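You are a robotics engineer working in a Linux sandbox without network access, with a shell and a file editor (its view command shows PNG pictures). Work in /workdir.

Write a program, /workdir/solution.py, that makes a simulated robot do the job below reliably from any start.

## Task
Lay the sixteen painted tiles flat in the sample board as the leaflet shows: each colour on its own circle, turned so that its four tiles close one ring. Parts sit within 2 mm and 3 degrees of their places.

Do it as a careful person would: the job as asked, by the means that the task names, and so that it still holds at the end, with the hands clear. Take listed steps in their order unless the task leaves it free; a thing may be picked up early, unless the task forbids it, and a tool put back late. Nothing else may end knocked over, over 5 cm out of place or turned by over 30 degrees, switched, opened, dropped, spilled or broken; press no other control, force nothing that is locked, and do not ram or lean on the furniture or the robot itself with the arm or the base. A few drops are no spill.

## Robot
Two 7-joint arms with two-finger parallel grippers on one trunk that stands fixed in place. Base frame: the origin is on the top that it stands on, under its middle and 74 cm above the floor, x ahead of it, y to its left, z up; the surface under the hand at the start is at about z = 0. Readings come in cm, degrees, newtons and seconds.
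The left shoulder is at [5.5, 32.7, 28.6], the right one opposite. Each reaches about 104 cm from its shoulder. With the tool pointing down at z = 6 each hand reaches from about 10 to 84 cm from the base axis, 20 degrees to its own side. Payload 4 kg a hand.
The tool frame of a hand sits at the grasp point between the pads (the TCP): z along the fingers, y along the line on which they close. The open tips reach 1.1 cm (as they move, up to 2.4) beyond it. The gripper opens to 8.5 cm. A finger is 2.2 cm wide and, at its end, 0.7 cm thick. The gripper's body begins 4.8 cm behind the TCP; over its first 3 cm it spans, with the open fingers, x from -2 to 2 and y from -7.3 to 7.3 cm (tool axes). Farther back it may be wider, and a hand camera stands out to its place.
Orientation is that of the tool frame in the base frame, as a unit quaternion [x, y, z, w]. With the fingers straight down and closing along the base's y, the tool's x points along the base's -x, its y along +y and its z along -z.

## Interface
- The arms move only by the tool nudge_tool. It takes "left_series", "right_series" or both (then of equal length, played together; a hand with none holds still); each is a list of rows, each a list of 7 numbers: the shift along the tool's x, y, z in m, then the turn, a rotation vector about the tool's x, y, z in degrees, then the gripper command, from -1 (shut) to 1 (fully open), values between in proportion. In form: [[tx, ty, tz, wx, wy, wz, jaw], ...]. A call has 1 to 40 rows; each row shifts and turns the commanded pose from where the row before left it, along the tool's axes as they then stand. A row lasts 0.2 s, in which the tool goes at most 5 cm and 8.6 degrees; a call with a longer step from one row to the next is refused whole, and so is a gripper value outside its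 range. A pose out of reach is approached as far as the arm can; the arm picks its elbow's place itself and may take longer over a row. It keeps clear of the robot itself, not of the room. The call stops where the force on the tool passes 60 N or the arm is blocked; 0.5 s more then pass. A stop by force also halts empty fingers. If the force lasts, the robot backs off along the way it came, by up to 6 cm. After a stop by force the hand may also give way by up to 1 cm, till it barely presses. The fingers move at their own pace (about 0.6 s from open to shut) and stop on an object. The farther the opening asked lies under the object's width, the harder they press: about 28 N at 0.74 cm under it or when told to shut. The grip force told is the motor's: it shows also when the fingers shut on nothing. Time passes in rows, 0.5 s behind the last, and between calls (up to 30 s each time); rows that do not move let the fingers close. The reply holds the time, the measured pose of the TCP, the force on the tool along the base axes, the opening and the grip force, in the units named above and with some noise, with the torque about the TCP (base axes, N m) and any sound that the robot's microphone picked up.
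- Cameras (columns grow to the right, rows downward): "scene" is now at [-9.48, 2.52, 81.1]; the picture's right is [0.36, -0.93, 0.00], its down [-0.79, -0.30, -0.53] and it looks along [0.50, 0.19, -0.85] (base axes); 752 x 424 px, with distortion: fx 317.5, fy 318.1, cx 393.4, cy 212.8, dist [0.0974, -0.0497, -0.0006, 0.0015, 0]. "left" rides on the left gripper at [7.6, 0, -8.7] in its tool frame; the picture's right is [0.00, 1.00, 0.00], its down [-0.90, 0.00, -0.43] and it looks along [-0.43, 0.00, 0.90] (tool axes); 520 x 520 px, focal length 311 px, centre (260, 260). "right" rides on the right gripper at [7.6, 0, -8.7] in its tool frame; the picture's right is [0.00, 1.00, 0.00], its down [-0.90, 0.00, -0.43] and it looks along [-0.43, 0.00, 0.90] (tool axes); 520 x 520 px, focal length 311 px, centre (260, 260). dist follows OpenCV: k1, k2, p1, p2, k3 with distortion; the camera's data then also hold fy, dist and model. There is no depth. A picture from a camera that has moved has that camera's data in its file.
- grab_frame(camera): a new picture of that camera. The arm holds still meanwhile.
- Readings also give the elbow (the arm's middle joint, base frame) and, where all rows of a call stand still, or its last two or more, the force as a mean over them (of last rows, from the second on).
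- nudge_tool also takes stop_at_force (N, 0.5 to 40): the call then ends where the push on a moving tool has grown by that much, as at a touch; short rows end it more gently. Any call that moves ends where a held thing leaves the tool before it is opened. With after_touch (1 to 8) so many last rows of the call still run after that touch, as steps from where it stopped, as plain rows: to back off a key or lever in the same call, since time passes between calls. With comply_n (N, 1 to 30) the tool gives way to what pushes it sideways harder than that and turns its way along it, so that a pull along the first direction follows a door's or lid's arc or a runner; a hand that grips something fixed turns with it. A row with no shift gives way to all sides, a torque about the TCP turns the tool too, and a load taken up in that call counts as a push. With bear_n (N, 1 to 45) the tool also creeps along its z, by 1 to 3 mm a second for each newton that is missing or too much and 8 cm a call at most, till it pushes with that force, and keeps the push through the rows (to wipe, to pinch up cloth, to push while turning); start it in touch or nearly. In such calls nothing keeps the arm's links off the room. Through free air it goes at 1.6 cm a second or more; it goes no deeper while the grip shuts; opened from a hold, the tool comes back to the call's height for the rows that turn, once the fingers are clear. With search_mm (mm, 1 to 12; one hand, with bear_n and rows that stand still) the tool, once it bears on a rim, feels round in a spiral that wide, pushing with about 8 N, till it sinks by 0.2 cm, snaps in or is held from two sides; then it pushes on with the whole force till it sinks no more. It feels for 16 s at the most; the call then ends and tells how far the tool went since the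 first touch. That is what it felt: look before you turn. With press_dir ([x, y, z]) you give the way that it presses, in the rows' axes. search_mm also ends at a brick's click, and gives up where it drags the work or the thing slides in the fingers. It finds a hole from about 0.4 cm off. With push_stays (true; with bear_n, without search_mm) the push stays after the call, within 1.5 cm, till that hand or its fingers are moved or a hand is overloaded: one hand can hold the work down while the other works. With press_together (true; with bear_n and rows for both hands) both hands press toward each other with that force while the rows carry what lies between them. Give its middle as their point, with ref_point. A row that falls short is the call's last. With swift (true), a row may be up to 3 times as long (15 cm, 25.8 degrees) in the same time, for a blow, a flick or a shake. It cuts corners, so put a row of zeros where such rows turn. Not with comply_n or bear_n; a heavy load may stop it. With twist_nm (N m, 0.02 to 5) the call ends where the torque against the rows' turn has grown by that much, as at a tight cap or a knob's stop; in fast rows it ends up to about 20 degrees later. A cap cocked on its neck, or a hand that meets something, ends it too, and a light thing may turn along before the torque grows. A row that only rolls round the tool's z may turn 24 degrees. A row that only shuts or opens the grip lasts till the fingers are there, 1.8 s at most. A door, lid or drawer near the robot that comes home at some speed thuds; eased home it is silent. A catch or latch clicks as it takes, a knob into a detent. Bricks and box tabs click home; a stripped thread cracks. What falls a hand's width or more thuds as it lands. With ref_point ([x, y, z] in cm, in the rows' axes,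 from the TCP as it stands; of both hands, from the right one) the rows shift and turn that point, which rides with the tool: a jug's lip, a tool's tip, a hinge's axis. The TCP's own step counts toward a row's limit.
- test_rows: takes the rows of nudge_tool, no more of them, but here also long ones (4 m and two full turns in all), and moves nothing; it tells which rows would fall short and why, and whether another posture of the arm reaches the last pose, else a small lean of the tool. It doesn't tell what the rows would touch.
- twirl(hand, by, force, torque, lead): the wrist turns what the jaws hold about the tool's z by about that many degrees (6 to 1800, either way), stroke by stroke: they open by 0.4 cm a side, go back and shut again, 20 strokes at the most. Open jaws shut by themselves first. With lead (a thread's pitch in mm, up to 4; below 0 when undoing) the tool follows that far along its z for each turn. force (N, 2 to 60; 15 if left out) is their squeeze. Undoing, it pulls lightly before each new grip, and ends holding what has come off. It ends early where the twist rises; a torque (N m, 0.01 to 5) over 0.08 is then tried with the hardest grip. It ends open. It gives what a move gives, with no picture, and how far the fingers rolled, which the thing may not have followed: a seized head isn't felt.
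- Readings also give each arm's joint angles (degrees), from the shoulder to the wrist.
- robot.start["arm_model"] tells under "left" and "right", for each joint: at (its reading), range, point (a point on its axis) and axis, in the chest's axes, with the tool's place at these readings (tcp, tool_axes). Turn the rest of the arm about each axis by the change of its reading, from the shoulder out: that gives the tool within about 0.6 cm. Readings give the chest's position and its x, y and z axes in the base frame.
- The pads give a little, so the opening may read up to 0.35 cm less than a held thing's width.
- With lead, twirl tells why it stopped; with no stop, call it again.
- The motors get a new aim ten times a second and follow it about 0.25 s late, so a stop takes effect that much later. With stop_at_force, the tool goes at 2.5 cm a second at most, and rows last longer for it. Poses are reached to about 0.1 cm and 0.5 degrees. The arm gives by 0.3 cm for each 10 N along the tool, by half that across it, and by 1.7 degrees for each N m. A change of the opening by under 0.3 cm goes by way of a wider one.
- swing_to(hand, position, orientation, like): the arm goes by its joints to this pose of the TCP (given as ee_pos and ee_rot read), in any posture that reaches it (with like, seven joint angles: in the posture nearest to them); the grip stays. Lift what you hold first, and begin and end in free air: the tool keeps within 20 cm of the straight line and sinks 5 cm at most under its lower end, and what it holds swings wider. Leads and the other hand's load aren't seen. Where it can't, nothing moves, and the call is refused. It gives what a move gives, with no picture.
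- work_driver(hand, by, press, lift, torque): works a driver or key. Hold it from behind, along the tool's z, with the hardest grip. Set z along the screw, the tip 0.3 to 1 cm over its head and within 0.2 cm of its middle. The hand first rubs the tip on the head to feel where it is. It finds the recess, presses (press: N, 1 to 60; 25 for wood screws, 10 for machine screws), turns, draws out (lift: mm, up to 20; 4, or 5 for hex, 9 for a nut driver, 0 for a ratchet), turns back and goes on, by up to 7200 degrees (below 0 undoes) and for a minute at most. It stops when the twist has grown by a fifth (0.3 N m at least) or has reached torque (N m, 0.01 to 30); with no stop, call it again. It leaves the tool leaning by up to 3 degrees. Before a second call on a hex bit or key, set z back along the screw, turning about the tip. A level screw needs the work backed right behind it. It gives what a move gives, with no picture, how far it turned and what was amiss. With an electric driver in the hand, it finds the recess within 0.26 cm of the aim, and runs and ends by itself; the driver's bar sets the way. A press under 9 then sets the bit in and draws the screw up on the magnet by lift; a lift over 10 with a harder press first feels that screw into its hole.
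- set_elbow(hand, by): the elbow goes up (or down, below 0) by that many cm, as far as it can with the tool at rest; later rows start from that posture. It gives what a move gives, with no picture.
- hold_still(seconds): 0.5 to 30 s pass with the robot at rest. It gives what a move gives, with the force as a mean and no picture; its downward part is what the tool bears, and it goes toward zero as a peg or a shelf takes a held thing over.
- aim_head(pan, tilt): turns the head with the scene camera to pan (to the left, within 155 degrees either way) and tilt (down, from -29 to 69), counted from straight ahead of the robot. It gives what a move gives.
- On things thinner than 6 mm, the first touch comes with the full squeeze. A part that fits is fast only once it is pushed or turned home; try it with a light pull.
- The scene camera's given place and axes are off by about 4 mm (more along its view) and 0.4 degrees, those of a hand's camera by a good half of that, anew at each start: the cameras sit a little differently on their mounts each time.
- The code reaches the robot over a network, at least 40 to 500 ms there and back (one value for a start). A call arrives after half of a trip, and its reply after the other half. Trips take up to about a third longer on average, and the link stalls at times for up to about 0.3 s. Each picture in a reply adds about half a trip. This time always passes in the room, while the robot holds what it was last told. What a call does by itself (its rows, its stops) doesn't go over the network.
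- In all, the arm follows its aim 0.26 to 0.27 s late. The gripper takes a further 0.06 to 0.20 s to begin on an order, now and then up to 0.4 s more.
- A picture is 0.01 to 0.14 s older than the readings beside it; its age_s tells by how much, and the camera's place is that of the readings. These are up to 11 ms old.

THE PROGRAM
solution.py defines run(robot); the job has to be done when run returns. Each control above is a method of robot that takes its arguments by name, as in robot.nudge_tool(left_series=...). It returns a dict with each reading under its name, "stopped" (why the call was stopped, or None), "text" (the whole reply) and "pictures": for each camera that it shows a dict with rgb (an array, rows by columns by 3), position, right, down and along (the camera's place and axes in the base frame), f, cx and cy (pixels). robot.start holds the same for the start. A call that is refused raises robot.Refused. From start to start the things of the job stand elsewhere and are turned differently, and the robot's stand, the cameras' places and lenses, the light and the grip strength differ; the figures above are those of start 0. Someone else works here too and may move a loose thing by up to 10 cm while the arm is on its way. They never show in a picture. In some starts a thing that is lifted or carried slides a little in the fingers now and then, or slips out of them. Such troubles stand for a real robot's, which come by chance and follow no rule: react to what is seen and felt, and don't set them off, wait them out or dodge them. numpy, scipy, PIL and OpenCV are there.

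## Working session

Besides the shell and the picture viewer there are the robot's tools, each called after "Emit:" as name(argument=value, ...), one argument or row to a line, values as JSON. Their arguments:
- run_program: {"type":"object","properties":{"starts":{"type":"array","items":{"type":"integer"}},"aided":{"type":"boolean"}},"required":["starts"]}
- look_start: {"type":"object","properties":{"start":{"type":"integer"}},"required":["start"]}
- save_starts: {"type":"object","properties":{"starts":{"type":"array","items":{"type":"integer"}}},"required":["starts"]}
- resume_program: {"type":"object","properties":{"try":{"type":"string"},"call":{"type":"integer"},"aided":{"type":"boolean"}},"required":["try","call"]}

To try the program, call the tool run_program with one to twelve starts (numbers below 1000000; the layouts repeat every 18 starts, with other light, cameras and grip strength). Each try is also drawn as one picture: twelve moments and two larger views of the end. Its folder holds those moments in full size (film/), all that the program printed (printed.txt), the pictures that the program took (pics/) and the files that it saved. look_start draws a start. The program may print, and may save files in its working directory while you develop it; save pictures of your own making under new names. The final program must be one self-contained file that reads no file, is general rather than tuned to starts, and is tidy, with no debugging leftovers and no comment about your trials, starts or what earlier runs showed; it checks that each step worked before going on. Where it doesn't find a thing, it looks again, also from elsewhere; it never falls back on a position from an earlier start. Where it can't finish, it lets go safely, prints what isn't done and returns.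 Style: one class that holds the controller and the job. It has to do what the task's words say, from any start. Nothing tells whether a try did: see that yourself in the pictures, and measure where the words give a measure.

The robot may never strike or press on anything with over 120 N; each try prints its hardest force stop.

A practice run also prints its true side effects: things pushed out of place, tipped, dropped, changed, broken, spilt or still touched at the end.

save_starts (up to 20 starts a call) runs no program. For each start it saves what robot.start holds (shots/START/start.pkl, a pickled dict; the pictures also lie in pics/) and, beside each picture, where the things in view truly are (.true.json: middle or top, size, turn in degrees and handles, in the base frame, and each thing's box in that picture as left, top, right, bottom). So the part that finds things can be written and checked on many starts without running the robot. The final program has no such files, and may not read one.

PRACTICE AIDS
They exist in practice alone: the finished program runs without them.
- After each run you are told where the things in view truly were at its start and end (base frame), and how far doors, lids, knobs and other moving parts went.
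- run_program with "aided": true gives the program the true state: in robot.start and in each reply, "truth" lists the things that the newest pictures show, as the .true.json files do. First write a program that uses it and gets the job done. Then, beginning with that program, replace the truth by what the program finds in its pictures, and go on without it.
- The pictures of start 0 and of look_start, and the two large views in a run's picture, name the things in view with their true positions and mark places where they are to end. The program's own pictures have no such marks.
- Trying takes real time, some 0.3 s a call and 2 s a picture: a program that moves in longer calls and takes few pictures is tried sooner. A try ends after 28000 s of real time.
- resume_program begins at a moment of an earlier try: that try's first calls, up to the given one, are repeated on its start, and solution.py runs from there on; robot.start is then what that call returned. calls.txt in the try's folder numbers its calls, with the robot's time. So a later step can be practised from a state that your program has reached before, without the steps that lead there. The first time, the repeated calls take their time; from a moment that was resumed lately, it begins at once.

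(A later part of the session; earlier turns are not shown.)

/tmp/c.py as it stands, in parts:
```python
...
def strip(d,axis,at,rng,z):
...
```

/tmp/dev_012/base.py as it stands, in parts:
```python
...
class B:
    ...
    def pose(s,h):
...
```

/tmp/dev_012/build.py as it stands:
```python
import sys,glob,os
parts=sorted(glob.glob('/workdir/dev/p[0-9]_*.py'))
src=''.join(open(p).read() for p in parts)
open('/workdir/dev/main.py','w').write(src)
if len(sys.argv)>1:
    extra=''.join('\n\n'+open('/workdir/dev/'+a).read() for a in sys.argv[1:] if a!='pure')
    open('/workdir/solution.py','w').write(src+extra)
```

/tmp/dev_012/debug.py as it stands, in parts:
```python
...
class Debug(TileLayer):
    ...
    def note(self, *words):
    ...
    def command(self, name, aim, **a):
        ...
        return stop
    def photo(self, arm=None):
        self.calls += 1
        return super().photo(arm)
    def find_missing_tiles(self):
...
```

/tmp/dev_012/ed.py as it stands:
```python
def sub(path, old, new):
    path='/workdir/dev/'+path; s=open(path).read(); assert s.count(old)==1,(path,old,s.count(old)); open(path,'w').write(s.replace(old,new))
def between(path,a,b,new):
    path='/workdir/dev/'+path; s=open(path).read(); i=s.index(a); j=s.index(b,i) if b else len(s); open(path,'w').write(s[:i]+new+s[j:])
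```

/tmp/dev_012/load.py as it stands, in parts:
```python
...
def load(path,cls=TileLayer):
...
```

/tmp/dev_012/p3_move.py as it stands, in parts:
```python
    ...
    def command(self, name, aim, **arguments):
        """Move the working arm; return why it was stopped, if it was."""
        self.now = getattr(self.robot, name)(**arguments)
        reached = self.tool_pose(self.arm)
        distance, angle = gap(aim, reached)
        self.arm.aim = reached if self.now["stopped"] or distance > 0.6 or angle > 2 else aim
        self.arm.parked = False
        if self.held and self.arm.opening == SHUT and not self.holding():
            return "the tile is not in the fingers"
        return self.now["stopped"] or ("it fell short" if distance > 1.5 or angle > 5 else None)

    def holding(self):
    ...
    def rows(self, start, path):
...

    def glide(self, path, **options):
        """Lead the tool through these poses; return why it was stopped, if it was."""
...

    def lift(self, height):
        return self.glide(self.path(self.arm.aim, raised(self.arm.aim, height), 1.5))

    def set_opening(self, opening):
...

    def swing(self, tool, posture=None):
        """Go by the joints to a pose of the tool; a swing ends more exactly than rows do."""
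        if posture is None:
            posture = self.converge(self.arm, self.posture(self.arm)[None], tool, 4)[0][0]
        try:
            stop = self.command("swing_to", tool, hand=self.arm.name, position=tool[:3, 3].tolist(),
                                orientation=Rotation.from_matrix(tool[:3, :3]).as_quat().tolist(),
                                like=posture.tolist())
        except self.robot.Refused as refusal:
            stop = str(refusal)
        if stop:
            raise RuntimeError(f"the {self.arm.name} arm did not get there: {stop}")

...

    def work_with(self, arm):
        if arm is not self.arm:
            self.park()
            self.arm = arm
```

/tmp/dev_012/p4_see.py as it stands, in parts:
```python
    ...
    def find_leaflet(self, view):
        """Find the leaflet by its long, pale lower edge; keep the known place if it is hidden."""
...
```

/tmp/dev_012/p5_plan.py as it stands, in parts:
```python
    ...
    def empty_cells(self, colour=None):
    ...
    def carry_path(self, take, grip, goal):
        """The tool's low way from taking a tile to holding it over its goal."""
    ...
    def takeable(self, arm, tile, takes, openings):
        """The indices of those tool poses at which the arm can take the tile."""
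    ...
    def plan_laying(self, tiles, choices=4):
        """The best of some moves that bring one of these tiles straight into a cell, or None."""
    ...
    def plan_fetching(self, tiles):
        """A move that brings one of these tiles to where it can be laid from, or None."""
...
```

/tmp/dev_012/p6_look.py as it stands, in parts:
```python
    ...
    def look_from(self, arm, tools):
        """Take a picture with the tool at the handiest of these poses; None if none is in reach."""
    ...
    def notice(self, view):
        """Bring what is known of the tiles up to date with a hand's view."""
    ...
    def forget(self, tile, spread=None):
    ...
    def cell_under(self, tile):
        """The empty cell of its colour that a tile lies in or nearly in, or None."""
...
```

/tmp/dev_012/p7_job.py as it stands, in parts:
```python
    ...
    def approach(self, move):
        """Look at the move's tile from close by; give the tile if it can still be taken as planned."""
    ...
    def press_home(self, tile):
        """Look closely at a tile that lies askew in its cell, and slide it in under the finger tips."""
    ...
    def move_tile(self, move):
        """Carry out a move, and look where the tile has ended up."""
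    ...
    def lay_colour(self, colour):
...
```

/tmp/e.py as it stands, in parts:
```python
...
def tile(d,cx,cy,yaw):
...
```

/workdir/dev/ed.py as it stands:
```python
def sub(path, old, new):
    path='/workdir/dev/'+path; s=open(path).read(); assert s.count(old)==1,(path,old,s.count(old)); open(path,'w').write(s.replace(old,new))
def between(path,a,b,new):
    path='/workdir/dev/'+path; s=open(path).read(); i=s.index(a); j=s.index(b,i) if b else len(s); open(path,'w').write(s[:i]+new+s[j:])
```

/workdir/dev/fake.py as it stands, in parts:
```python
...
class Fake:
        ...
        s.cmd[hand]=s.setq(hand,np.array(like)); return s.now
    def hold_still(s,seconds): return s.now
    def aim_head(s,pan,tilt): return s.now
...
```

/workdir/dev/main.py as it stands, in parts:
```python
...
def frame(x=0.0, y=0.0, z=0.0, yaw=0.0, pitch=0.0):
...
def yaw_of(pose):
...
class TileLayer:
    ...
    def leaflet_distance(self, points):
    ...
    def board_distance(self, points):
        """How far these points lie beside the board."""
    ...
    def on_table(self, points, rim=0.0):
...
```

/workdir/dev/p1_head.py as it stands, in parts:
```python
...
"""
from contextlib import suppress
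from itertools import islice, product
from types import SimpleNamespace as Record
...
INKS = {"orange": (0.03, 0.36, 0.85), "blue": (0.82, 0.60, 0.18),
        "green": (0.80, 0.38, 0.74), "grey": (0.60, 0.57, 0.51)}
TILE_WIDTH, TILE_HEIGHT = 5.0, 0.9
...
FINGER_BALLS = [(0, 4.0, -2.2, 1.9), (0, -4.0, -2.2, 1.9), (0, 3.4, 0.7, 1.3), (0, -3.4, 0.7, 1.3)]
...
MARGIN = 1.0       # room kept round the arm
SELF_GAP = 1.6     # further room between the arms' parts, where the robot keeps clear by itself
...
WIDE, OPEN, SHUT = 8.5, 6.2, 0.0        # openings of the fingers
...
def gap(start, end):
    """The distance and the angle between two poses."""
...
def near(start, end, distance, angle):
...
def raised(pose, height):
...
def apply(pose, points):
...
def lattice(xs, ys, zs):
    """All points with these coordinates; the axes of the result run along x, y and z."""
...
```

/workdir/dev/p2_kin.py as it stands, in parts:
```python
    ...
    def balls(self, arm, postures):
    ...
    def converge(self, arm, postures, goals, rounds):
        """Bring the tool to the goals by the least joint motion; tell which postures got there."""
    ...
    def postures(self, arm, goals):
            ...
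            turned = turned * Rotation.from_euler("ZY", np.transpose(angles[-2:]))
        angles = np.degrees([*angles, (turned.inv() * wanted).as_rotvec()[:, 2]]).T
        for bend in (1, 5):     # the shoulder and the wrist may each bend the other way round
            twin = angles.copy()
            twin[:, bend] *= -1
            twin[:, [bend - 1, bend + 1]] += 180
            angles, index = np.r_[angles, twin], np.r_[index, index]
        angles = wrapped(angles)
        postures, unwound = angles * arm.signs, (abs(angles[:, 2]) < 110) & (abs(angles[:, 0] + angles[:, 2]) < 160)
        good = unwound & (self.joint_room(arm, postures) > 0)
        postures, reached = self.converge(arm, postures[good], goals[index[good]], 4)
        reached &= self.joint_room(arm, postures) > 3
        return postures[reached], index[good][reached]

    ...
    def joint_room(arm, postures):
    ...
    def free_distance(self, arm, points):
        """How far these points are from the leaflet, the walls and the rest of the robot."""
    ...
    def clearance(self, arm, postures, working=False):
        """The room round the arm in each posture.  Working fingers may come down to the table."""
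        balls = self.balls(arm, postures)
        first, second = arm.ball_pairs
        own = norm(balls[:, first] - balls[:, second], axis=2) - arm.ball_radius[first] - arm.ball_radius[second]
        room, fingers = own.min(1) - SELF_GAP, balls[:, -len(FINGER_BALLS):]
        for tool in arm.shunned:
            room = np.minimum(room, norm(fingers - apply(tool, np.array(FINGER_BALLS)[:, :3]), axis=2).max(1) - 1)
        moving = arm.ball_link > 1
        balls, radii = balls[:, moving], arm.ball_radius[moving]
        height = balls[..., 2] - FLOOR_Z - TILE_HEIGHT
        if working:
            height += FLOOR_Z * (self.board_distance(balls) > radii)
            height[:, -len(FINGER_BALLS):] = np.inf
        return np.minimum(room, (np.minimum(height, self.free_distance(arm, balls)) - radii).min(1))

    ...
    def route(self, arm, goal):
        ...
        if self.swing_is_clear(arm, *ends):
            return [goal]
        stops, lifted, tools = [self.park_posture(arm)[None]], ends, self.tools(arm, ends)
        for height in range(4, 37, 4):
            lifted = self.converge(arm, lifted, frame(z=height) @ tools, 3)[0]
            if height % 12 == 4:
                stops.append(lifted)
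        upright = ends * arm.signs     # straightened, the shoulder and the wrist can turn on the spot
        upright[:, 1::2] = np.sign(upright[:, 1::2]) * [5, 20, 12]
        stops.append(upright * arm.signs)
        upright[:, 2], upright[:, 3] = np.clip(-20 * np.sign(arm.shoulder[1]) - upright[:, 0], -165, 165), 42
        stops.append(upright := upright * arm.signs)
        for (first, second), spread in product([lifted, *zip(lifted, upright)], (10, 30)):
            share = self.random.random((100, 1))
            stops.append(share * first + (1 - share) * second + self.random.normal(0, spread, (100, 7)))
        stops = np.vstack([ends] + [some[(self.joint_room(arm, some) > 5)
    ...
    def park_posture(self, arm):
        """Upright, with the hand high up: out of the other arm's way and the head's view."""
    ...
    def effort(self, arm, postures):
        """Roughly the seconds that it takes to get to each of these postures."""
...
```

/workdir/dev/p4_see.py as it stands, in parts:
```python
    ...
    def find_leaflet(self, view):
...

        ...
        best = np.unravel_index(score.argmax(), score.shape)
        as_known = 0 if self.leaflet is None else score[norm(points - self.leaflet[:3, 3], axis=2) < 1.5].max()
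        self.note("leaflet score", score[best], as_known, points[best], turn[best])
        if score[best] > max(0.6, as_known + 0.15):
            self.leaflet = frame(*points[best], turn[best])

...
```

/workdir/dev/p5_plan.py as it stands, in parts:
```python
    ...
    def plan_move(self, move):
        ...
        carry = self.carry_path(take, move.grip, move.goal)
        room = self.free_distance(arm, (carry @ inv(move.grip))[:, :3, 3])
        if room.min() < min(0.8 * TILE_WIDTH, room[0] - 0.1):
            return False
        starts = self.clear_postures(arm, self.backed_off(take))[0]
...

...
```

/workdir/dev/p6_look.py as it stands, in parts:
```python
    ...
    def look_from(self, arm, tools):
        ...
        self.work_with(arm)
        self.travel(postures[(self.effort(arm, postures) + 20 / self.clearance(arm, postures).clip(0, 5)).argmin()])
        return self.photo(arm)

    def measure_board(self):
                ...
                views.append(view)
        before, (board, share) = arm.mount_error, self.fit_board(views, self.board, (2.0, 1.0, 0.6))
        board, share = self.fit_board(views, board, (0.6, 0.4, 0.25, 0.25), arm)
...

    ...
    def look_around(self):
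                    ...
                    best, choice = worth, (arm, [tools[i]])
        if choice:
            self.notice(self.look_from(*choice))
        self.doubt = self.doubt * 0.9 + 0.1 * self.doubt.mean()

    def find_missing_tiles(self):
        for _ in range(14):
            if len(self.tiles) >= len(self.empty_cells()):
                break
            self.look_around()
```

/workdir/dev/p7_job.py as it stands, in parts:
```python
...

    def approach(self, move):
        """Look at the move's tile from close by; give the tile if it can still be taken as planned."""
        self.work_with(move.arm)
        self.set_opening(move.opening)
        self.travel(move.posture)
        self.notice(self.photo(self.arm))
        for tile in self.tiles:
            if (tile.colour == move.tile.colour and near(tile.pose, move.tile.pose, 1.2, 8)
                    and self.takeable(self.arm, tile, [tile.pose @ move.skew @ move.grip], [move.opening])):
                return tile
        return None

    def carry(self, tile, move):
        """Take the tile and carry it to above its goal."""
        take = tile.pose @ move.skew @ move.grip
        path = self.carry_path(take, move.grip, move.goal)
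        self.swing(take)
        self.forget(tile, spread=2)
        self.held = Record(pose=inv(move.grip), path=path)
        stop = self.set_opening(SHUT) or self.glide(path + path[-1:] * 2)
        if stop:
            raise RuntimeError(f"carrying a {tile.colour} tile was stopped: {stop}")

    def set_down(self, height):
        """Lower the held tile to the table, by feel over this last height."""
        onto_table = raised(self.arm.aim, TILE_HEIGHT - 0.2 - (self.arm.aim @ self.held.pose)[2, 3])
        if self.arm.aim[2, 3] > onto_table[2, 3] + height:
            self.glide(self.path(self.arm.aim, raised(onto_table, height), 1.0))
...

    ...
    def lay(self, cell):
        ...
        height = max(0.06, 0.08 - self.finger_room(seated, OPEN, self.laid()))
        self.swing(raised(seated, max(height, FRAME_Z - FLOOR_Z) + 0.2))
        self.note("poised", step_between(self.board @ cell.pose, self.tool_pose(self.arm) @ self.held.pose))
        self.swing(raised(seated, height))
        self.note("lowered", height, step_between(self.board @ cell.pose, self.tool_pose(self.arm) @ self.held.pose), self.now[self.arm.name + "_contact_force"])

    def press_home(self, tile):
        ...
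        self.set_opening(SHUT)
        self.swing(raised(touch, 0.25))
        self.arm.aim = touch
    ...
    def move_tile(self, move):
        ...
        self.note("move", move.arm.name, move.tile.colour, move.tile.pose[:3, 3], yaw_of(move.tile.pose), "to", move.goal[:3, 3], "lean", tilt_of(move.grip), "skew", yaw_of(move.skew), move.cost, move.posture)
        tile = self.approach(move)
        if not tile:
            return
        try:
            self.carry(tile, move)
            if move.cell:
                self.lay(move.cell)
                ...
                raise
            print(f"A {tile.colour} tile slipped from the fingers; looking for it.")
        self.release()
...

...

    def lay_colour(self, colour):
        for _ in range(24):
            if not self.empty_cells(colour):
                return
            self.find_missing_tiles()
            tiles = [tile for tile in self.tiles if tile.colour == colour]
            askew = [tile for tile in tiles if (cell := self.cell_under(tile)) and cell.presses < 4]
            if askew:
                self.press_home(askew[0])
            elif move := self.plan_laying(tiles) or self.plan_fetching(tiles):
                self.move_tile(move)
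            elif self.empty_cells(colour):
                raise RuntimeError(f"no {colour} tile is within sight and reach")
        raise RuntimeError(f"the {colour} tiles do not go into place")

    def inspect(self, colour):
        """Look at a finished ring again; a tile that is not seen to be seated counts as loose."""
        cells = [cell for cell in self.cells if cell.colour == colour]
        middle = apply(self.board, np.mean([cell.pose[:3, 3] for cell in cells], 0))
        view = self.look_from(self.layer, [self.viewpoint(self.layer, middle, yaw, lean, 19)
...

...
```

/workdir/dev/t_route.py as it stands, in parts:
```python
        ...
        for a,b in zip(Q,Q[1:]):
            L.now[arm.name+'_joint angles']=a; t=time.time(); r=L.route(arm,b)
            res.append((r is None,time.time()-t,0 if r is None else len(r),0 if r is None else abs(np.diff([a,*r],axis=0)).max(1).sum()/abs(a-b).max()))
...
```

```bash
cd /workdir/dev; python3 - <<'E'
from ed import *
sub('p2_kin.py','[5, 20, 12]','[0, 20, 12]')
sub('p2_kin.py','''        postures, unwound = angles * arm.signs, (abs(angles[:, 2]) < 110) & (abs(angles[:, 0] + angles[:, 2]) < 160)
        good = unwound & (self.joint_room(arm, postures) > 0)
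''','''        unwound = (abs(angles[:, 0] + angles[:, 2]) < 160) & ((angles[:, 1] > 0) | (abs(angles[:, 0]) < 60))
        postures = angles * arm.signs
        good = unwound & (self.joint_room(arm, postures) > 0)
''')
E
python3 build.py; cd ..; (python3 dev/t_route.py lay/2.pkl lay/0.pkl lay/3.pkl) & python3 dev/t_route.py lay/4.pkl lay/13.pkl lay/1.pkl; wait
```

```text
lay/4.pkl right fails 0.0 cpu 0.06 1.2 legs 1.5 4.0 detour 1.05
  fail [40. 11. 36. 42. -0. 85. -0.] [  66.   77.   77.   24.  107.  -97. -167.] [10.29  5.1 ]
lay/2.pkl right fails 1.0 cpu 0.08 0.7 legs 1.6 4.0 detour 1.05
lay/4.pkl left fails 0.0 cpu 0.04 0.3 legs 1.3 2.0 detour 1.04
  fail [ 163.   16.  146.  131.   -4.   67. -131.] [  69.   44.  -67.   84. -137.  -76.  137.] [2.61 2.7 ]
  fail [  69.   44.  -67.   84. -137.  -76.  137.] [ 25.  59. -79. 110.  63.  70.  78.] [2.7  5.32]
lay/13.pkl right fails 2.0 cpu 0.07 1.0 legs 1.3 3.0 detour 1.0
lay/2.pkl left fails 0.0 cpu 0.12 1.0 legs 1.8 4.0 detour 1.16
  fail [  66.   64.  -71.   86.   69.   88. -152.] [ 43.  42. -22.  89.  19.  52. 163.] [1.7  5.32]
lay/13.pkl left fails 1.0 cpu 0.08 0.8 legs 1.5 3.0 detour 1.03
  fail [40. 11. 36. 42. -0. 85. -0.] [ 54.  70. -88. 105. -97. -73. 128.] [4.1  3.29]
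lay/0.pkl right fails 1.0 cpu 0.08 1.5 legs 1.4 4.0 detour 1.02
  fail [  64.   72.  -84.   84. -109.  -87. -132.] [ 18.  73. -83.  77.  72.  88. -59.] [2.67 4.49]
lay/0.pkl left fails 1.0 cpu 0.1 0.9 legs 1.5 3.0 detour 1.06
lay/1.pkl right fails 0.0 cpu 0.11 1.1 legs 1.5 3.0 detour 1.08
lay/3.pkl right fails 0.0 cpu 0.05 0.6 legs 1.5 4.0 detour 1.03
  fail [ 59.  62.  72.  83. 121. -78. -83.] [ 147.   21.   40.  134.  -25.   32. -163.] [5.32 1.07]
  fail [ 147.   21.   40.  134.  -25.   32. -163.] [  77.   29.    0.  127.   48.   41. -142.] [1.07 5.14]
  fail [  66.   72.  -66.   89.   87.  109. -157.] [40. 11. 36. 42.  0. 85.  0.] [1.78 6.13]
  fail [  65.   56.  -57.   86.   54.   80. -166.] [  -4.   52.  -62.  102. -141.  -69.  126.] [1.19 1.95]
lay/1.pkl left fails 4.0 cpu 0.1 2.1 legs 1.2 3.0 detour 0.97
  fail [ 51.  70.  86.  83. 111. -88. -68.] [ 152.   18.   44.  139.  -26.   30. -162.] [4.95 2.01]
  fail [ 152.   18.   44.  139.  -26.   30. -162.] [40. 11. 36. 42.  0. 85.  0.] [2.01 5.29]
lay/3.pkl left fails 2.0 cpu 0.06 0.9 legs 1.4 2.0 detour 1.01
```

```bash
cd /workdir/dev; python3 - <<'E'
from ed import *
sub('p2_kin.py','product([lifted, *zip(lifted, upright)], (10, 30))','product([lifted, *zip(ends, ends), *zip(lifted, upright)], (10, 30))')
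E
python3 build.py; sed -i 's/t=time.time(); r=L.route(arm,b)/t=time.time(); r=next((r for _ in range(3) if (r:=L.route(arm,b)) is not None),None)/' t_route.py; cd ..; (python3 dev/t_route.py lay/2.pkl lay/0.pkl lay/3.pkl) & python3 dev/t_route.py lay/4.pkl lay/13.pkl lay/1.pkl; wait
```

```text
lay/4.pkl right fails 0.0 cpu 0.09 1.1 legs 1.5 3.0 detour 1.03
lay/4.pkl left fails 0.0 cpu 0.07 0.6 legs 1.4 3.0 detour 1.03
lay/2.pkl right fails 0.0 cpu 0.19 3.3 legs 1.6 3.0 detour 1.04
lay/13.pkl right fails 0.0 cpu 0.1 1.3 legs 1.4 4.0 detour 1.03
lay/2.pkl left fails 0.0 cpu 0.3 5.1 legs 1.7 3.0 detour 1.11
lay/13.pkl left fails 0.0 cpu 0.22 5.9 legs 1.5 3.0 detour 1.03
lay/0.pkl right fails 0.0 cpu 0.13 2.1 legs 1.4 3.0 detour 1.03
lay/1.pkl right fails 0.0 cpu 0.12 2.4 legs 1.5 4.0 detour 1.04
lay/0.pkl left fails 0.0 cpu 0.1 1.4 legs 1.5 4.0 detour 1.04
lay/1.pkl left fails 0.0 cpu 0.16 3.4 legs 1.4 3.0 detour 1.04
lay/3.pkl right fails 0.0 cpu 0.08 1.3 legs 1.5 3.0 detour 1.03
lay/3.pkl left fails 0.0 cpu 0.07 0.3 legs 1.5 3.0 detour 1.03
```

```bash
cd /workdir/dev; python3 - <<'E'
from ed import *
sub('p1_head.py','''from contextlib import suppress
''','''import re
from contextlib import suppress
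''')
sub('p2_kin.py','''        room, fingers = own.min(1) - SELF_GAP, balls[:, -len(FINGER_BALLS):]
        for tool in arm.shunned:
            room = np.minimum(room, norm(fingers - apply(tool, np.array(FINGER_BALLS)[:, :3]), axis=2).max(1) - 1)
''','''        room, hand = own.min(1) - SELF_GAP, arm.ball_link == 7
        for tool in arm.shunned:
            there = apply(tool @ inv(arm.tool), arm.ball_centre[hand])
            room = np.minimum(room, norm(balls[:, hand] - there, axis=2).max(1) - 2)
''')
sub('p3_move.py','''        return self.now["stopped"] or ("it fell short" if distance > 1.5 or angle > 5 else None)
''','''        if not self.now["stopped"] and (distance > 1.5 or angle > 5):
            self.arm.shunned.append(reached)
            return "it fell short"
        return self.now["stopped"]
''')
sub('p3_move.py','''    def lift(self, height):''','''    def can_glide(self, path):
        """Ask the robot whether it can lead the tool through these poses."""
        reply = self.robot.test_rows(**{self.arm.name + "_series": self.rows(self.arm.aim, path[:40])})
        short = re.search(r"fall short: rows? (\\d+)", reply["text"])
        if short:
            self.arm.shunned.append(path[int(short[1]) - 1])
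        return not short

    def lift(self, height):''')
between('p3_move.py','    def swing(self','    def work_with','''    def swing(self, tool, posture):
        """Go by the joints to a pose of the tool; tell whether the robot took the order."""
        try:
            stop = self.command("swing_to", tool, hand=self.arm.name, position=tool[:3, 3].tolist(),
                                orientation=Rotation.from_matrix(tool[:3, :3]).as_quat().tolist(),
                                like=posture.tolist())
        except self.robot.Refused:
            return False
        if stop:
            raise RuntimeError(f"the {self.arm.name} arm was stopped: {stop}")
        return True

    def step_to(self, tool):
        """Go a short way, if possible by a swing, which ends more exactly than rows do."""
        posture = self.converge(self.arm, self.posture(self.arm)[None], tool, 4)[0][0]
        if not self.swing(tool, posture) and (stop := self.glide(self.path(self.arm.aim, tool, 0.5) + [tool] * 2)):
            raise RuntimeError(f"the {self.arm.name} arm was stopped: {stop}")

    def swing_straight(self, goal, splits=4):
        """Swing to a posture, in halves where one swing strays or is refused; tell whether it got there."""
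        course = np.linspace(self.posture(self.arm), goal, 21)
        tools = self.tools(self.arm, course)
        places = tools[:, :3, 3]
        stray = norm(places - np.linspace(places[0], places[-1], 21), axis=1).max()
        if stray < 15 and places[:, 2].min() > places[[0, -1], 2].min() - 3 and self.swing(tools[-1], goal):
            return abs(self.posture(self.arm) - goal).max() < 15
        if splits:
            return self.swing_straight(course[10], splits - 1) and self.swing_straight(goal, splits - 1)
        self.arm.shunned.append(tools[-1])
        return False

    def travel(self, goal):
        """Bring the working arm through free air to a posture; tell whether it got there."""
        for _ in range(4):
            route = self.route(self.arm, goal)
            if route is not None and all(map(self.swing_straight, route)):
                return True
        self.arm.shunned.append(self.tools(self.arm, goal[None])[0])
        return False

    def park(self):
        if not self.arm.parked and not self.travel(self.park_posture(self.arm)):
            self.arm.shunned.clear()
            raise RuntimeError(f"the {self.arm.name} arm found no free way up")
        self.arm.parked = True

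''')
sub('p5_plan.py','''        room = self.free_distance(arm, (carry @ inv(move.grip))[:, :3, 3])
        if room.min() < min(0.8 * TILE_WIDTH, room[0] - 0.1):
''','''        face = apply(inv(move.grip), lattice([-2.5, 0, 2.5], [-2.5, 0, 2.5], [0]).reshape(-1, 3))
        room = self.free_distance(arm, np.array([apply(tool, face) for tool in carry])).min(1)
        if room.min() < min(MARGIN, room[0] - 0.1):
''')
with open('p5_plan.py','a') as f: f.write('''
    def plan_next(self, colour):
        """A move that helps to lay this colour, or None.  Tiles that lie on other things go first."""
        wanted = [tile for tile in self.tiles if tile.colour == colour]
        on_top = [tile for tile in self.tiles if tile.pose[2, 3] > TILE_HEIGHT + 0.3]
        in_the_way = [other for other in self.tiles
                      if other.colour != colour and any(gap(other.pose, tile.pose)[0] < 8 for tile in wanted)]
        for tiles in (on_top, wanted, in_the_way):
            move = self.plan_laying([tile for tile in tiles if tile.colour == colour]) or self.plan_fetching(tiles)
            if move:
                return move
        return None
''')
sub('p6_look.py','''        self.travel(postures[(self.effort(arm, postures) + 20 / self.clearance(arm, postures).clip(0, 5)).argmin()])
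        return self.photo(arm)
''','''        costs = self.effort(arm, postures) + 20 / self.clearance(arm, postures).clip(MARGIN, 5)
        return self.photo(arm) if self.travel(postures[costs.argmin()]) else None
''')
sub('p6_look.py','''        if choice:
            self.notice(self.look_from(*choice))
''','''        if choice and (view := self.look_from(*choice)):
            self.notice(view)
''')
sub('p6_look.py','''            if len(self.tiles) >= len(self.empty_cells()):
''','''            colours = [tile.colour for tile in self.tiles]
            if all(colours.count(colour) >= len(self.empty_cells(colour)) for colour in INKS):
''')
sub('p6_look.py','''        before, (board, share) = arm''','''        if not views:
            raise RuntimeError("the board is out of reach")
        before, (board, share) = arm''')
between('p7_job.py','    def approach','    def set_down','''    def approach(self, move):
        """Look at the move's tile from close by; tell whether the move can be made as the tile lies now."""
        self.work_with(move.arm)
        self.set_opening(move.opening)
        if not self.travel(move.posture):
            return False
        self.notice(self.photo(self.arm))
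        move.tile = next((tile for tile in self.tiles
                          if tile.colour == move.tile.colour and near(tile.pose, move.tile.pose, 1.2, 8)), None)
        if not move.tile:
            return False
        take = move.tile.pose @ move.skew @ move.grip
        return (bool(self.takeable(self.arm, move.tile, [take], [move.opening]))
                and self.can_glide([take, *self.carry_path(take, move.grip, move.goal), move.goal @ move.grip]))

    def carry(self, move):
        """Take the tile and carry it to above its goal."""
        take = move.tile.pose @ move.skew @ move.grip
        path = self.carry_path(take, move.grip, move.goal)
        self.step_to(take)
        self.forget(move.tile, spread=2)
        self.held = Record(pose=inv(move.grip), path=path)
        stop = self.set_opening(SHUT) or self.glide(path + path[-1:] * 2)
        if stop:
            raise RuntimeError(f"carrying the {move.tile.colour} tile was stopped: {stop}")

''')
sub('p7_job.py','self.swing(raised(seated, max(','self.step_to(raised(seated, max(')
sub('p7_job.py','self.swing(raised(seated, height))','self.step_to(raised(seated, height))')
sub('p7_job.py','self.swing(raised(touch, 0.25))','self.step_to(raised(touch, 0.25))')
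sub('p7_job.py','''        tile = self.approach(move)
        if not tile:
            return
        try:
            self.carry(tile, move)
''','''        if not self.approach(move):
            return
        try:
            self.carry(move)
''')
sub('p7_job.py','''print(f"A {tile.colour} tile slipped from the fingers; looking for it.")''','''print(f"The {move.tile.colour} tile is not in the fingers; looking for it.")''')
between('p7_job.py','    def lay_colour','    def inspect','''    def lay_colour(self, colour):
        for _ in range(30):
            self.find_missing_tiles()
            if not self.empty_cells(colour):
                return
            self.find_leaflet(self.photo())
            askew = [tile for tile in self.tiles
                     if tile.colour == colour and (cell := self.cell_under(tile)) and cell.presses < 4]
            if askew:
                self.press_home(askew[0])
            elif move := self.plan_next(colour):
                self.move_tile(move)
            else:
                for arm in self.arms:
                    arm.shunned.clear()
                raise RuntimeError(f"no {colour} tile is within sight and reach")
        raise RuntimeError(f"the {colour} tiles do not go into place")

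''')
sub('p4_see.py','''        as_known = 0 if self.leaflet is None else score[norm(points - self.leaflet[:3, 3], axis=2) < 1.5].max()
        self.note("leaflet score", score[best], as_known, points[best], turn[best])
        if score[best] > max(0.6, as_known + 0.15):
''','''        needed = 0.6
        if self.leaflet is not None:
            needed += 0.15 + score[norm(points - self.leaflet[:3, 3], axis=2) < 1.5].max(initial=needed) - needed
        self.note("leaflet score", score[best], needed, points[best], turn[best])
        if score[best] > needed:
''')
sub('p4_see.py','''needed += 0.15 + score[norm(points - self.leaflet[:3, 3], axis=2) < 1.5].max(initial=needed) - needed''','''needed = 0.15 + score[norm(points - self.leaflet[:3, 3], axis=2) < 1.5].max(initial=needed)''')
sub('fake.py','''    def hold_still''','''    def test_rows(s,**k): return {'text':'every row is in reach'}
    def hold_still''')
sub('debug.py','''    def photo(self''','''    def swing(self, tool, posture):
        ok = super().swing(tool, posture)
        if not ok: self.note("REFUSED", self.arm.name, self.posture(self.arm).round(), posture.round(), tool[:3, 3], self.clearance(self.arm, np.linspace(self.posture(self.arm), posture, 9)))
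        return ok
    def can_glide(self, path):
        ok = super().can_glide(path); self.calls += 1
        if not ok: self.note("NOGLIDE", self.robot.test_rows(**{self.arm.name + "_series": self.rows(self.arm.aim, path[:40])})["text"][:300], self.arm.shunned[-1][:3, 3])
        return ok
    def photo(self''')
E
python3 build.py; cd ..; (python3 dev/fake.py lay/2.pkl lay/0.pkl lay/3.pkl) & python3 dev/fake.py lay/4.pkl lay/13.pkl lay/1.pkl; wait
```

```text
All sixteen tiles are laid.
lay/4.pkl right 16 laid; sim 505 cpu 15 leans [30, 30] fetches [('left', 30, 0), ('left', 45, 0)]
All sixteen tiles are laid.
lay/13.pkl left 16 laid; sim 478 cpu 16 leans [15, 30, 30, 15] fetches [('left', 45, 0), ('left', 30, 0)]
All sixteen tiles are laid.
lay/1.pkl right 16 laid; sim 536 cpu 20 leans [15, 30, 30, 15, 15] fetches [('right', 30, 0), ('right', 15, 0), ('left', 45, 0), ('left', 0, 0)]
All sixteen tiles are laid.
lay/2.pkl right 16 laid; sim 750 cpu 57 leans [15, 15, 30] fetches [('left', 0, 0), ('left', 0, 0), ('left', 15, 0), ('left', 45, 0), ('left', 0, 0), ('left', 15, 0), ('left', 45, 0)]
All sixteen tiles are laid.
lay/0.pkl right 16 laid; sim 519 cpu 20 leans [15, 15, 15, 15] fetches [('left', 15, 0), ('right', 45, 0), ('right', 45, 0)]
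All sixteen tiles are laid.
lay/3.pkl right 16 laid; sim 530 cpu 20 leans [15, 30, 15, 15, 15] fetches [('right', 45, -14), ('left', 0, 0), ('right', 30, 0), ('right', 45, 0)]
```

```bash
cd /workdir; cat > dev/t_cover.py <<'E'
from load import *
rng=np.random.default_rng(3)
for p in sys.argv[1:]:
    L=load(p); L.now=dict(L.now)
    for a in L.arms: L.now[a.name+'_joint angles']=L.park_posture(a)
    L.arm=L.layer; print(p,L.layer.name,L.board[:2,3],L.leaflet[:2,3],flush=True); fails=[]
    for x in np.arange(102,-12,-4.):
        row=''
        for y in np.arange(72,-48,-4.):
            s=np.array([x,y,0.9])+[*rng.uniform(-1,1,2),0]
            if not L.on_table(s,3.5) or norm(s-L.board[:3,3])>60 or L.board_distance(s)<4.2 or L.leaflet_distance(s)<3.7 or min(norm(s[:2]-c) for c in ([0,0],[5.5,32.7],[5.5,-32.7]))<8.6: row+='  '; continue
            t=Record(pose=frame(*s,rng.uniform(0,360)),colour=rng.choice(list(INKS)),grain=.05,match=1); L.tiles=[t]
            m=L.plan_next(t.colour)
            row+=' '+('X' if m is None else '.' if m.cell else 'f' if m.arm is L.layer else 'o')
            if m is None: fails.append((*s[:2].round(1),round(yaw_of(t.pose)%90)))
        if row.strip(): print(f'{x:4.0f}',row,flush=True)
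    print(np.array(fails).tolist(),flush=True)
E
cp dev/main.py /tmp/main_cover.py; (cd dev; nohup python3 t_cover.py ../lay/0.pkl ../lay/2.pkl > /tmp/cover.txt 2>&1 &) ; sleep 3; python3 dev/build.py debug.py
```

```text
(no output)
```

Emit:
run_program(
  starts=[15,13,5,6],
)

```text
start 15: the program ran to its end; ended at 1147 s after 500 calls; force stops 1, the hardest at 60 N; side effects: none; picture: runs/014_start15/film.png
truly, at the start (base frame, cm): sample board middle [24.1, 13.2, 1.1], turned -96.0 degrees; orange tile middle [44.8, -20.2, 0.5], turned 94.0 degrees; orange tile middle [30.8, 33.1, 0.5], turned 18.0 degrees; orange tile middle [35.8, 45.7, 0.5], turned 90.0 degrees; orange tile middle [42.8, 8.2, 0.5], turned -89.0 degrees; blue tile middle [40.5, 34.6, 0.5], turned 51.0 degrees; blue tile middle [27.1, 44.8, 0.5], turned 103.0 degrees; blue tile middle [28.3, -34.1, 0.5], turned -31.0 degrees; green tile middle [2.2, -22.3, 0.5], turned -162.0 degrees; green tile middle [35.8, 52.9, 0.5], turned -74.0 degrees; green tile middle [11.1, 58.1, 0.5], turned 62.0 degrees; green tile middle [29.1, -19.0, 0.5], turned 18.0 degrees; grey tile middle [13.9, -7.3, 0.5], turned 51.0 degrees; grey tile middle [31.2, -5.7, 0.5], turned -108.0 degrees; grey tile middle [45.9, -9.4, 0.5], turned -4.0 degrees; grey tile middle [18.0, 32.3, 0.5], turned 113.0 degrees
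truly, at the end (base frame, cm): sample board middle [24.1, 13.2, 1.1], turned -96.0 degrees; orange tile middle [29.1, 21.4, 2.3], turned 84.0 degrees; orange tile middle [34.3, 20.8, 2.3], turned -6.0 degrees; orange tile middle [28.5, 16.1, 2.3], turned 174.0 degrees; orange tile middle [33.8, 15.5, 2.3], turned -96.0 degrees; blue tile middle [32.6, 3.7, 2.3], turned -96.0 degrees; blue tile middle [27.3, 4.2, 2.3], turned 174.0 degrees; blue tile middle [27.8, 9.5, 2.3], turned 84.0 degrees; blue tile middle [33.1, 8.9, 2.3], turned -6.0 degrees; green tile middle [21.8, 16.9, 2.3], turned -96.0 degrees; green tile middle [16.6, 17.5, 2.3], turned 174.0 degrees; green tile middle [17.2, 22.7, 2.3], turned 84.0 degrees; green tile middle [22.4, 22.2, 2.3], turned -6.0 degrees; grey tile middle [15.9, 10.7, 2.3], turned 84.0 degrees; grey tile middle [20.6, 5.0, 2.3], turned -96.0 degrees; grey tile middle [21.1, 10.2, 2.3], turned -6.0 degrees
The orange tile is not in the fingers; looking for it.
The green tile is not in the fingers; looking for it.
The green tile is not in the fingers; looking for it.
The green tile is not in the fingers; looking for it.
The grey tile is not in the fingers; looking for it.
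The grey tile is not in the fingers; looking for it.
Trouble: no grey tile is within sight and reach.
All sixteen tiles are laid.
16 laid 1501 s real 280 s cpu

start 13: the program ran to its end; ended at 541 s after 279 calls; force stops 0; side effects: none; picture: runs/014_start13/film.png
truly, at the start (base frame, cm): sample board middle [46.8, -3.8, 1.1], turned 93.0 degrees; orange tile middle [87.2, -3.6, 0.5], turned -173.0 degrees; orange tile middle [20.0, 2.1, 0.5], turned 17.0 degrees; orange tile middle [9.5, -6.4, 0.5], turned 126.0 degrees; orange tile middle [67.8, -22.4, 0.5], turned 84.0 degrees; blue tile middle [38.3, 15.0, 0.5], turned 110.0 degrees; blue tile middle [27.0, -10.9, 0.5], turned -42.0 degrees; blue tile middle [20.1, -23.8, 0.5], turned -6.0 degrees; blue tile middle [82.4, 19.6, 0.5], turned 130.0 degrees; green tile middle [71.2, 15.1, 0.5], turned 3.0 degrees; green tile middle [14.1, 25.3, 0.5], turned 118.0 degrees; green tile middle [26.6, 10.4, 0.5], turned 88.0 degrees; green tile middle [66.2, 6.1, 0.5], turned 150.0 degrees; grey tile middle [66.6, -6.4, 0.5], turned -84.0 degrees; grey tile middle [75.3, -0.1, 0.5], turned -28.0 degrees; grey tile middle [48.4, 15.6, 0.5], turned 90.0 degrees
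truly, at the end (base frame, cm): sample board middle [46.8, -3.8, 1.1], turned 93.0 degrees; orange tile middle [37.8, -12.9, 2.3], turned -178.0 degrees; orange tile middle [42.8, -7.3, 2.3], turned 3.0 degrees; orange tile middle [43.1, -12.6, 2.3], turned -87.0 degrees; orange tile middle [37.5, -7.5, 2.3], turned 93.0 degrees; blue tile middle [37.2, -0.9, 2.3], turned -177.0 degrees; blue tile middle [42.5, -0.6, 2.3], turned -87.0 degrees; blue tile middle [42.3, 4.7, 2.3], turned 3.0 degrees; blue tile middle [37.0, 4.4, 2.3], turned 93.0 degrees; green tile middle [54.8, -6.7, 2.3], turned 3.0 degrees; green tile middle [55.0, -12.0, 2.3], turned -88.0 degrees; green tile middle [49.8, -12.3, 2.3], turned -177.0 degrees; green tile middle [49.5, -7.0, 2.3], turned 93.0 degrees; grey tile middle [54.5, 0.0, 2.3], turned -87.0 degrees; grey tile middle [54.2, 5.2, 2.3], turned 3.0 degrees; grey tile middle [49.0, 5.0, 2.3], turned 93.0 degrees
All sixteen tiles are laid.
16 laid 780 s real 133 s cpu

start 5: the program ran to its end; ended at 664 s after 333 calls; force stops 0; side effects: none; picture: runs/014_start5/film.png
truly, at the start (base frame, cm): sample board middle [46.2, 4.1, 1.1], turned 1.0 degrees; orange tile middle [67.4, -25.3, 0.5], turned 3.0 degrees; orange tile middle [42.3, -20.9, 0.5], turned 34.0 degrees; orange tile middle [31.5, -28.1, 0.5], turned 39.0 degrees; orange tile middle [67.3, -6.8, 0.5], turned 74.0 degrees; blue tile middle [19.6, 14.2, 0.5], turned 166.0 degrees; blue tile middle [22.1, -14.4, 0.5], turned 45.0 degrees; blue tile middle [19.8, -0.2, 0.5], turned 51.0 degrees; blue tile middle [86.2, -10.9, 0.5], turned -74.0 degrees; green tile middle [69.6, 9.0, 0.5], turned -160.0 degrees; green tile middle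 [27.7, 14.7, 0.5], turned 23.0 degrees; green tile middle [8.2, 17.2, 0.5], turned -163.0 degrees; green tile middle [55.4, -16.9, 0.5], turned -46.0 degrees; grey tile middle [54.5, -27.0, 0.5], turned 44.0 degrees; grey tile middle [72.6, 20.1, 0.5], turned 86.0 degrees; grey tile middle [86.1, 11.9, 0.5], turned -139.0 degrees
truly, at the end (base frame, cm): sample board middle [46.2, 4.1, 1.1], turned 1.0 degrees; orange tile middle [42.7, 13.5, 2.3], turned 1.0 degrees; orange tile middle [37.4, 13.4, 2.3], turned 91.0 degrees; orange tile middle [37.5, 8.0, 2.3], turned -179.0 degrees; orange tile middle [42.8, 8.1, 2.3], turned -89.0 degrees; blue tile middle [49.5, 8.3, 2.3], turned -179.0 degrees; blue tile middle [49.4, 13.6, 2.3], turned 91.0 degrees; blue tile middle [54.8, 8.4, 2.3], turned -89.0 degrees; blue tile middle [54.7, 13.7, 2.3], turned 2.0 degrees; green tile middle [37.7, 1.4, 2.3], turned 91.0 degrees; green tile middle [43.0, 1.5, 2.3], turned 1.0 degrees; green tile middle [37.8, -4.0, 2.3], turned -179.0 degrees; green tile middle [43.1, -3.9, 2.3], turned -89.0 degrees; grey tile middle [55.0, 1.7, 2.3], turned 1.0 degrees; grey tile middle [49.7, 1.6, 2.3], turned 91.0 degrees; grey tile middle [49.7, -3.7, 2.3], turned -179.0 degrees
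Trouble: the board has been moved.
The green tile is not in the fingers; looking for it.
All sixteen tiles are laid.
16 laid 880 s real 136 s cpu

start 6: the program ran to its end; ended at 534 s after 285 calls; force stops 0; side effects: none; picture: runs/014_start6/film.png
truly, at the start (base frame, cm): sample board middle [44.3, 5.1, 1.1], turned -3.0 degrees; orange tile middle [80.2, 4.1, 0.5], turned -56.0 degrees; orange tile middle [12.0, 10.9, 0.5], turned 86.0 degrees; orange tile middle [10.8, -0.9, 0.5], turned -86.0 degrees; orange tile middle [72.3, -6.6, 0.5], turned -48.0 degrees; blue tile middle [32.1, -13.5, 0.5], turned -1.0 degrees; blue tile middle [33.6, -20.5, 0.5], turned -90.0 degrees; blue tile middle [25.3, -5.4, 0.5], turned -84.0 degrees; blue tile middle [77.3, 12.2, 0.5], turned -164.0 degrees; green tile middle [88.9, -3.3, 0.5], turned 172.0 degrees; green tile middle [24.4, 16.9, 0.5], turned 42.0 degrees; green tile middle [47.7, -20.8, 0.5], turned -1.0 degrees; green tile middle [59.3, -24.5, 0.5], turned -162.0 degrees; grey tile middle [73.0, -19.1, 0.5], turned -151.0 degrees; grey tile middle [62.9, -6.8, 0.5], turned -12.0 degrees; grey tile middle [68.0, 7.6, 0.5], turned -62.0 degrees
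truly, at the end (base frame, cm): sample board middle [44.3, 5.1, 1.1], turned -3.0 degrees; orange tile middle [41.1, 9.4, 2.3], turned -93.0 degrees; orange tile middle [36.2, 15.0, 2.3], turned 87.0 degrees; orange tile middle [35.9, 9.6, 2.3], turned 177.0 degrees; orange tile middle [41.4, 14.7, 2.3], turned -3.0 degrees; blue tile middle [53.4, 14.1, 2.3], turned -3.0 degrees; blue tile middle [48.1, 14.4, 2.3], turned 87.0 degrees; blue tile middle [53.2, 8.8, 2.3], turned -93.0 degrees; blue tile middle [47.8, 9.1, 2.3], turned 177.0 degrees; green tile middle [40.6, -2.6, 2.3], turned -93.0 degrees; green tile middle [35.6, 3.0, 2.3], turned 87.0 degrees; green tile middle [40.8, 2.7, 2.3], turned -3.0 degrees; green tile middle [35.3, -2.4, 2.3], turned 177.0 degrees; grey tile middle [52.6, -3.1, 2.3], turned -93.0 degrees; grey tile middle [52.8, 2.1, 2.3], turned -2.0 degrees; grey tile middle [47.5, 2.4, 2.3], turned 87.0 degrees
All sixteen tiles are laid.
16 laid 768 s real 126 s cpu
```

```bash
cd /workdir; grep -E " move |not in the|REFUSED|NOGLIDE|stopped in|fell short" runs/014_start15/log.txt | grep -v "as much as was asked" | cut -c1-200 | sed -e 's/\(skew [-0-9.]* [0-9.]*\).*/\1/'; cat /tmp/cover.txt
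```

```text
72s/96r/25c #21 move right orange [42.87  8.32  0.9 ] -88.707 to [33.82 15.64  2.7 ] lean 0.000 skew 0.000 7.141
95s/129r/30c #35 move right orange [30.84 33.17  0.9 ] 17.914 to [34.41 20.91  2.7 ] lean 0.000 skew 0.000 9.545
118s/160r/36c #48 move right orange [ 44.84 -20.16   0.9 ] 94.607 to [29.11 21.43  2.7 ] lean 0.000 skew 0.000 8.513
133s/171r/37c #54    nudge_tool right [29.11 21.43  6.82] err [16.14 32.44 -0.13 -0.22  0.24 -8.55] dq 0 dt 2.400 the tile is not in the fingers 0.000 [ 47.  35.  24. 112. -22.  37.  -6.] room 6.854
138s/184r/40c #58 move right orange [ 42.56 -13.33   1.44] 95.951 to [29.11 21.43  2.7 ] lean 0.000 skew 0.000 7.650
160s/215r/44c #71 move right orange [35.81 45.79  0.9 ] 89.932 to [28.48 16.16  2.7 ] lean 30.000 skew 0.000 142.781
192s/267r/53c #88 move right blue [ 28.29 -34.01   0.9 ] -30.375 to [33.11  8.98  2.7 ] lean 15.000 skew 0.000 31.476
217s/301r/58c #101 move right blue [40.58 34.62  0.9 ] 51.326 to [32.48  3.69  2.7 ] lean 15.000 skew 0.000 27.375
241s/334r/63c #114 move right blue [27.1  44.85  0.9 ] 102.862 to [27.27  4.31  2.7 ] lean 30.000 skew 0.000 45.925
269s/369r/67c #128 move left blue [10.15 50.67  0.9 ] 88.980 to [26.5 31.5  0.9] lean 30.000 skew 0.000 100.350
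315s/424r/71c #147 move right blue [26.53 31.45  0.9 ] 54.374 to [27.82  9.58  2.7 ] lean 0.000 skew 0.000 129.383
347s/472r/76c #163 move right green [ 29.03 -18.88   0.9 ] 18.480 to [22.45 22.17  2.7 ] lean 0.000 skew 0.000 20.117
362s/487r/77c #169    nudge_tool right [22.45 22.17  6.82] err [-31.7    8.55  -0.05   0.08  -0.09 -19.33] dq 0 dt 2.400 the tile is not in the fingers 0.010 [ 11.  36. -49. 128.  49.  37.   7.] room 
368s/501r/80c #173 move right green [ 29.14 -19.12   0.9 ] 26.346 to [22.45 22.17  2.7 ] lean 0.000 skew 0.000 16.829
389s/547r/90c #186 move left green [  2.09 -22.18   0.9 ] -161.824 to [22.5 -8.5  0.9] lean 15.000 skew 0.000 71.679
429s/592r/95c #201 move right green [22.52 -8.49  0.9 ] -161.706 to [21.89 16.91  2.7 ] lean 0.000 skew 0.000 37.183
455s/615r/96c #210    nudge_tool right [21.89 16.91  6.82] err [-7.96  1.04 -0.05  0.07 -0.25 21.08] dq 0 dt 3.100 the tile is not in the fingers 0.010 [ 35.  52. -56. 103.  52.  56. -51.] room 7.431
460s/628r/99c #214 move right green [22.39  5.99  3.15] -129.755 to [21.89 16.91  2.7 ] lean 0.000 skew 0.000 7.650
482s/663r/109c #227 move left green [35.86 53.02  0.9 ] -73.511 to [26.5 31.5  0.9] lean 15.000 skew 0.000 76.441
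522s/700r/112c #242 move right green [26.49 31.41  0.9 ] -73.231 to [16.62 17.48  2.7 ] lean 0.000 skew 0.000 32.808
556s/775r/142c #258 move left green [11.19 58.05  0.9 ] 61.988 to [ 28.5 -14.5   0.9] lean 45.000 skew 0.000 139.118
611s/809r/144c #269    nudge_tool left [ 29.22 -14.41   6.78] err [  5.52  66.98   5.37 -22.93   0.17  22.37] dq 0 dt 2.200 the tile is not in the fingers 0.000 [ -42.   48.  -34.  136. -125.  -64.  -
616s/846r/173c #273 move left green [11.14 57.91  0.9 ] 62.525 to [ 28.5 -14.5   0.9] lean 45.000 skew 0.000 90.050
668s/886r/176c #285 move right green [ 28.41 -14.64   0.9 ] 97.756 to [17.14 22.73  2.7 ] lean 0.000 skew 0.000 143.174
708s/923r/181c #303 move right grey [31.23 -5.6   0.9 ] -107.619 to [20.57  4.96  2.7 ] lean 0.000 skew 0.000 10.627
731s/953r/186c #316 move right grey [45.85 -9.29  0.9 ] -3.752 to [21.17 10.23  2.7 ] lean 0.000 skew 0.000 14.655
753s/981r/192c #329 move right grey [13.84 -7.35  0.9 ] 51.363 to [15.9  10.78  2.7 ] lean 0.000 skew 0.000 24.846
771s/994r/192c #335    nudge_tool right [15.9  10.78  6.82] err [-0.01  4.39 -0.26  0.02  0.34  7.89] dq 0 dt 2.900 the tile is not in the fingers 0.000 [ 74.  33.  -4. 113.   4.  34. -95.] room 4.197
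776s/1004r/195c #339 move right grey [14.44  3.72  3.13] 79.439 to [15.9  10.78  2.7 ] lean 0.000 skew 0.000 7.235
785s/1012r/196c #344    nudge_tool right [14.41  3.69  4.91] err [-0.01 -0.26 -0.59 -0.18 -0.14 -0.08] dq 0 dt 1.300 the tile is not in the fingers 0.000 [ 77.  33.  -0. 118.   1.  29. -88.] room 3.08
897s/1154r/221c #386 move right grey [18.07 32.25  0.9 ] 112.587 to [15.35  5.51  2.7 ] lean 30.000 skew 0.000 74.236
1068s/1395r/265c #453 move right grey [13.66 -0.48  1.77] 83.350 to [ 28.5 -14.5   0.9] lean 55.000 skew -14.000 157.076
1095s/1433r/268c #466 move right grey [ 28.58 -14.39   0.9 ] 79.601 to [15.88 10.88  2.7 ] lean 0.000 skew 0.000 112.629
../lay/0.pkl right [45.97  2.52] [46.  20.5]
 102                            o o o o o o o f f f              
  98                      X o o o o o f o f f f f f f f          
  94                    o o o o o o f o o f f f o f f f f f      
  90                    o o o o o o o f f f f . f . . . . f f    
  86                    o o o o o o o f f o f . . . . . f . .    
  82                    o o o o o o o . . . . . . . . . . . f    
  78                    X o o o o o o . . . . . . . . . . .      
  74                    X X X o o . . . . . . . . . . . . .      
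  70                              . . . . . . . . . . . . . .    
  66                              o . . . . . . . . . . . .      
  62                                .             . . . . . .    
  58                                                . . . . .    
  54                                                . . . .      
  50                                                . . . .      
  46                                                . . . .      
  42                                              . . . . . .    
  38                                              . . . . . .    
  34                                              . . . . .      
  30                                        .     . . . . .      
  26                              . . . . . . . . . . . . . o    
  22                              . . . . . . . . . . . . o o    
  18                    X X f . . . . . . . . . . . . . . f      
  14                    X   o . . . . . . . . . . . . . f f      
  10                          o . . . . f f . . . . . f          
   6                          o . . . .       f o . .            
   2                          . . . .           o . . X          
  -2                          . . . .           o o o o X        
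  -6                        f . . . . f       o o o o o o        
 -10                            . . f       X X     o            
[[98.0, 32.1, 71.0], [77.4, 36.3, 4.0], [73.4, 35.0, 62.0], [74.1, 31.2, 89.0], [73.6, 27.2, 58.0], [18.7, 35.0, 45.0], [17.4, 32.4, 67.0], [15.0, 35.3, 84.0], [1.3, -24.5, 26.0], [-2.5, -27.5, 81.0], [-9.4, -3.1, 3.0], [-9.7, -7.7, 10.0]]
../lay/2.pkl right [29.38 15.52] [51.23 11.64]
  66        o o o X X X                           f f f f        
  62      o o o o o X X                           f f f f .      
  58    o o o o o o o o                           f f . f . .    
  54    o o o o o o o o                           f . . . . .    
  50    o o o o o o o o                           . . . . . . .  
  46  o o o o o o o o . . . .         .     . . . . . . . . . .  
  42    o o o o o o . . .                   . . . . . . . . . .  
  38    o o o o o . o . .                   . . . . . . . . . .  
  34    o o o o o . . . .                   . . . . . . . . . .  
  30    o o o o o . o . .                   . . . . . . . . . .  
  26    o o o o . o . . .                   . . . . . . . . . .  
  22    o o o o . o . . . .                 . . . . . . . . . .  
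  18  o o o o o o . . o .                   . . . . . . . . . o  
  14  o o o o o o o f o o                   . . . . . . f   X f  
  10    o o o o o o o         o . . . . f f o . . . . f          
   6    X X o o o o X           . . . .       o o o o            
```

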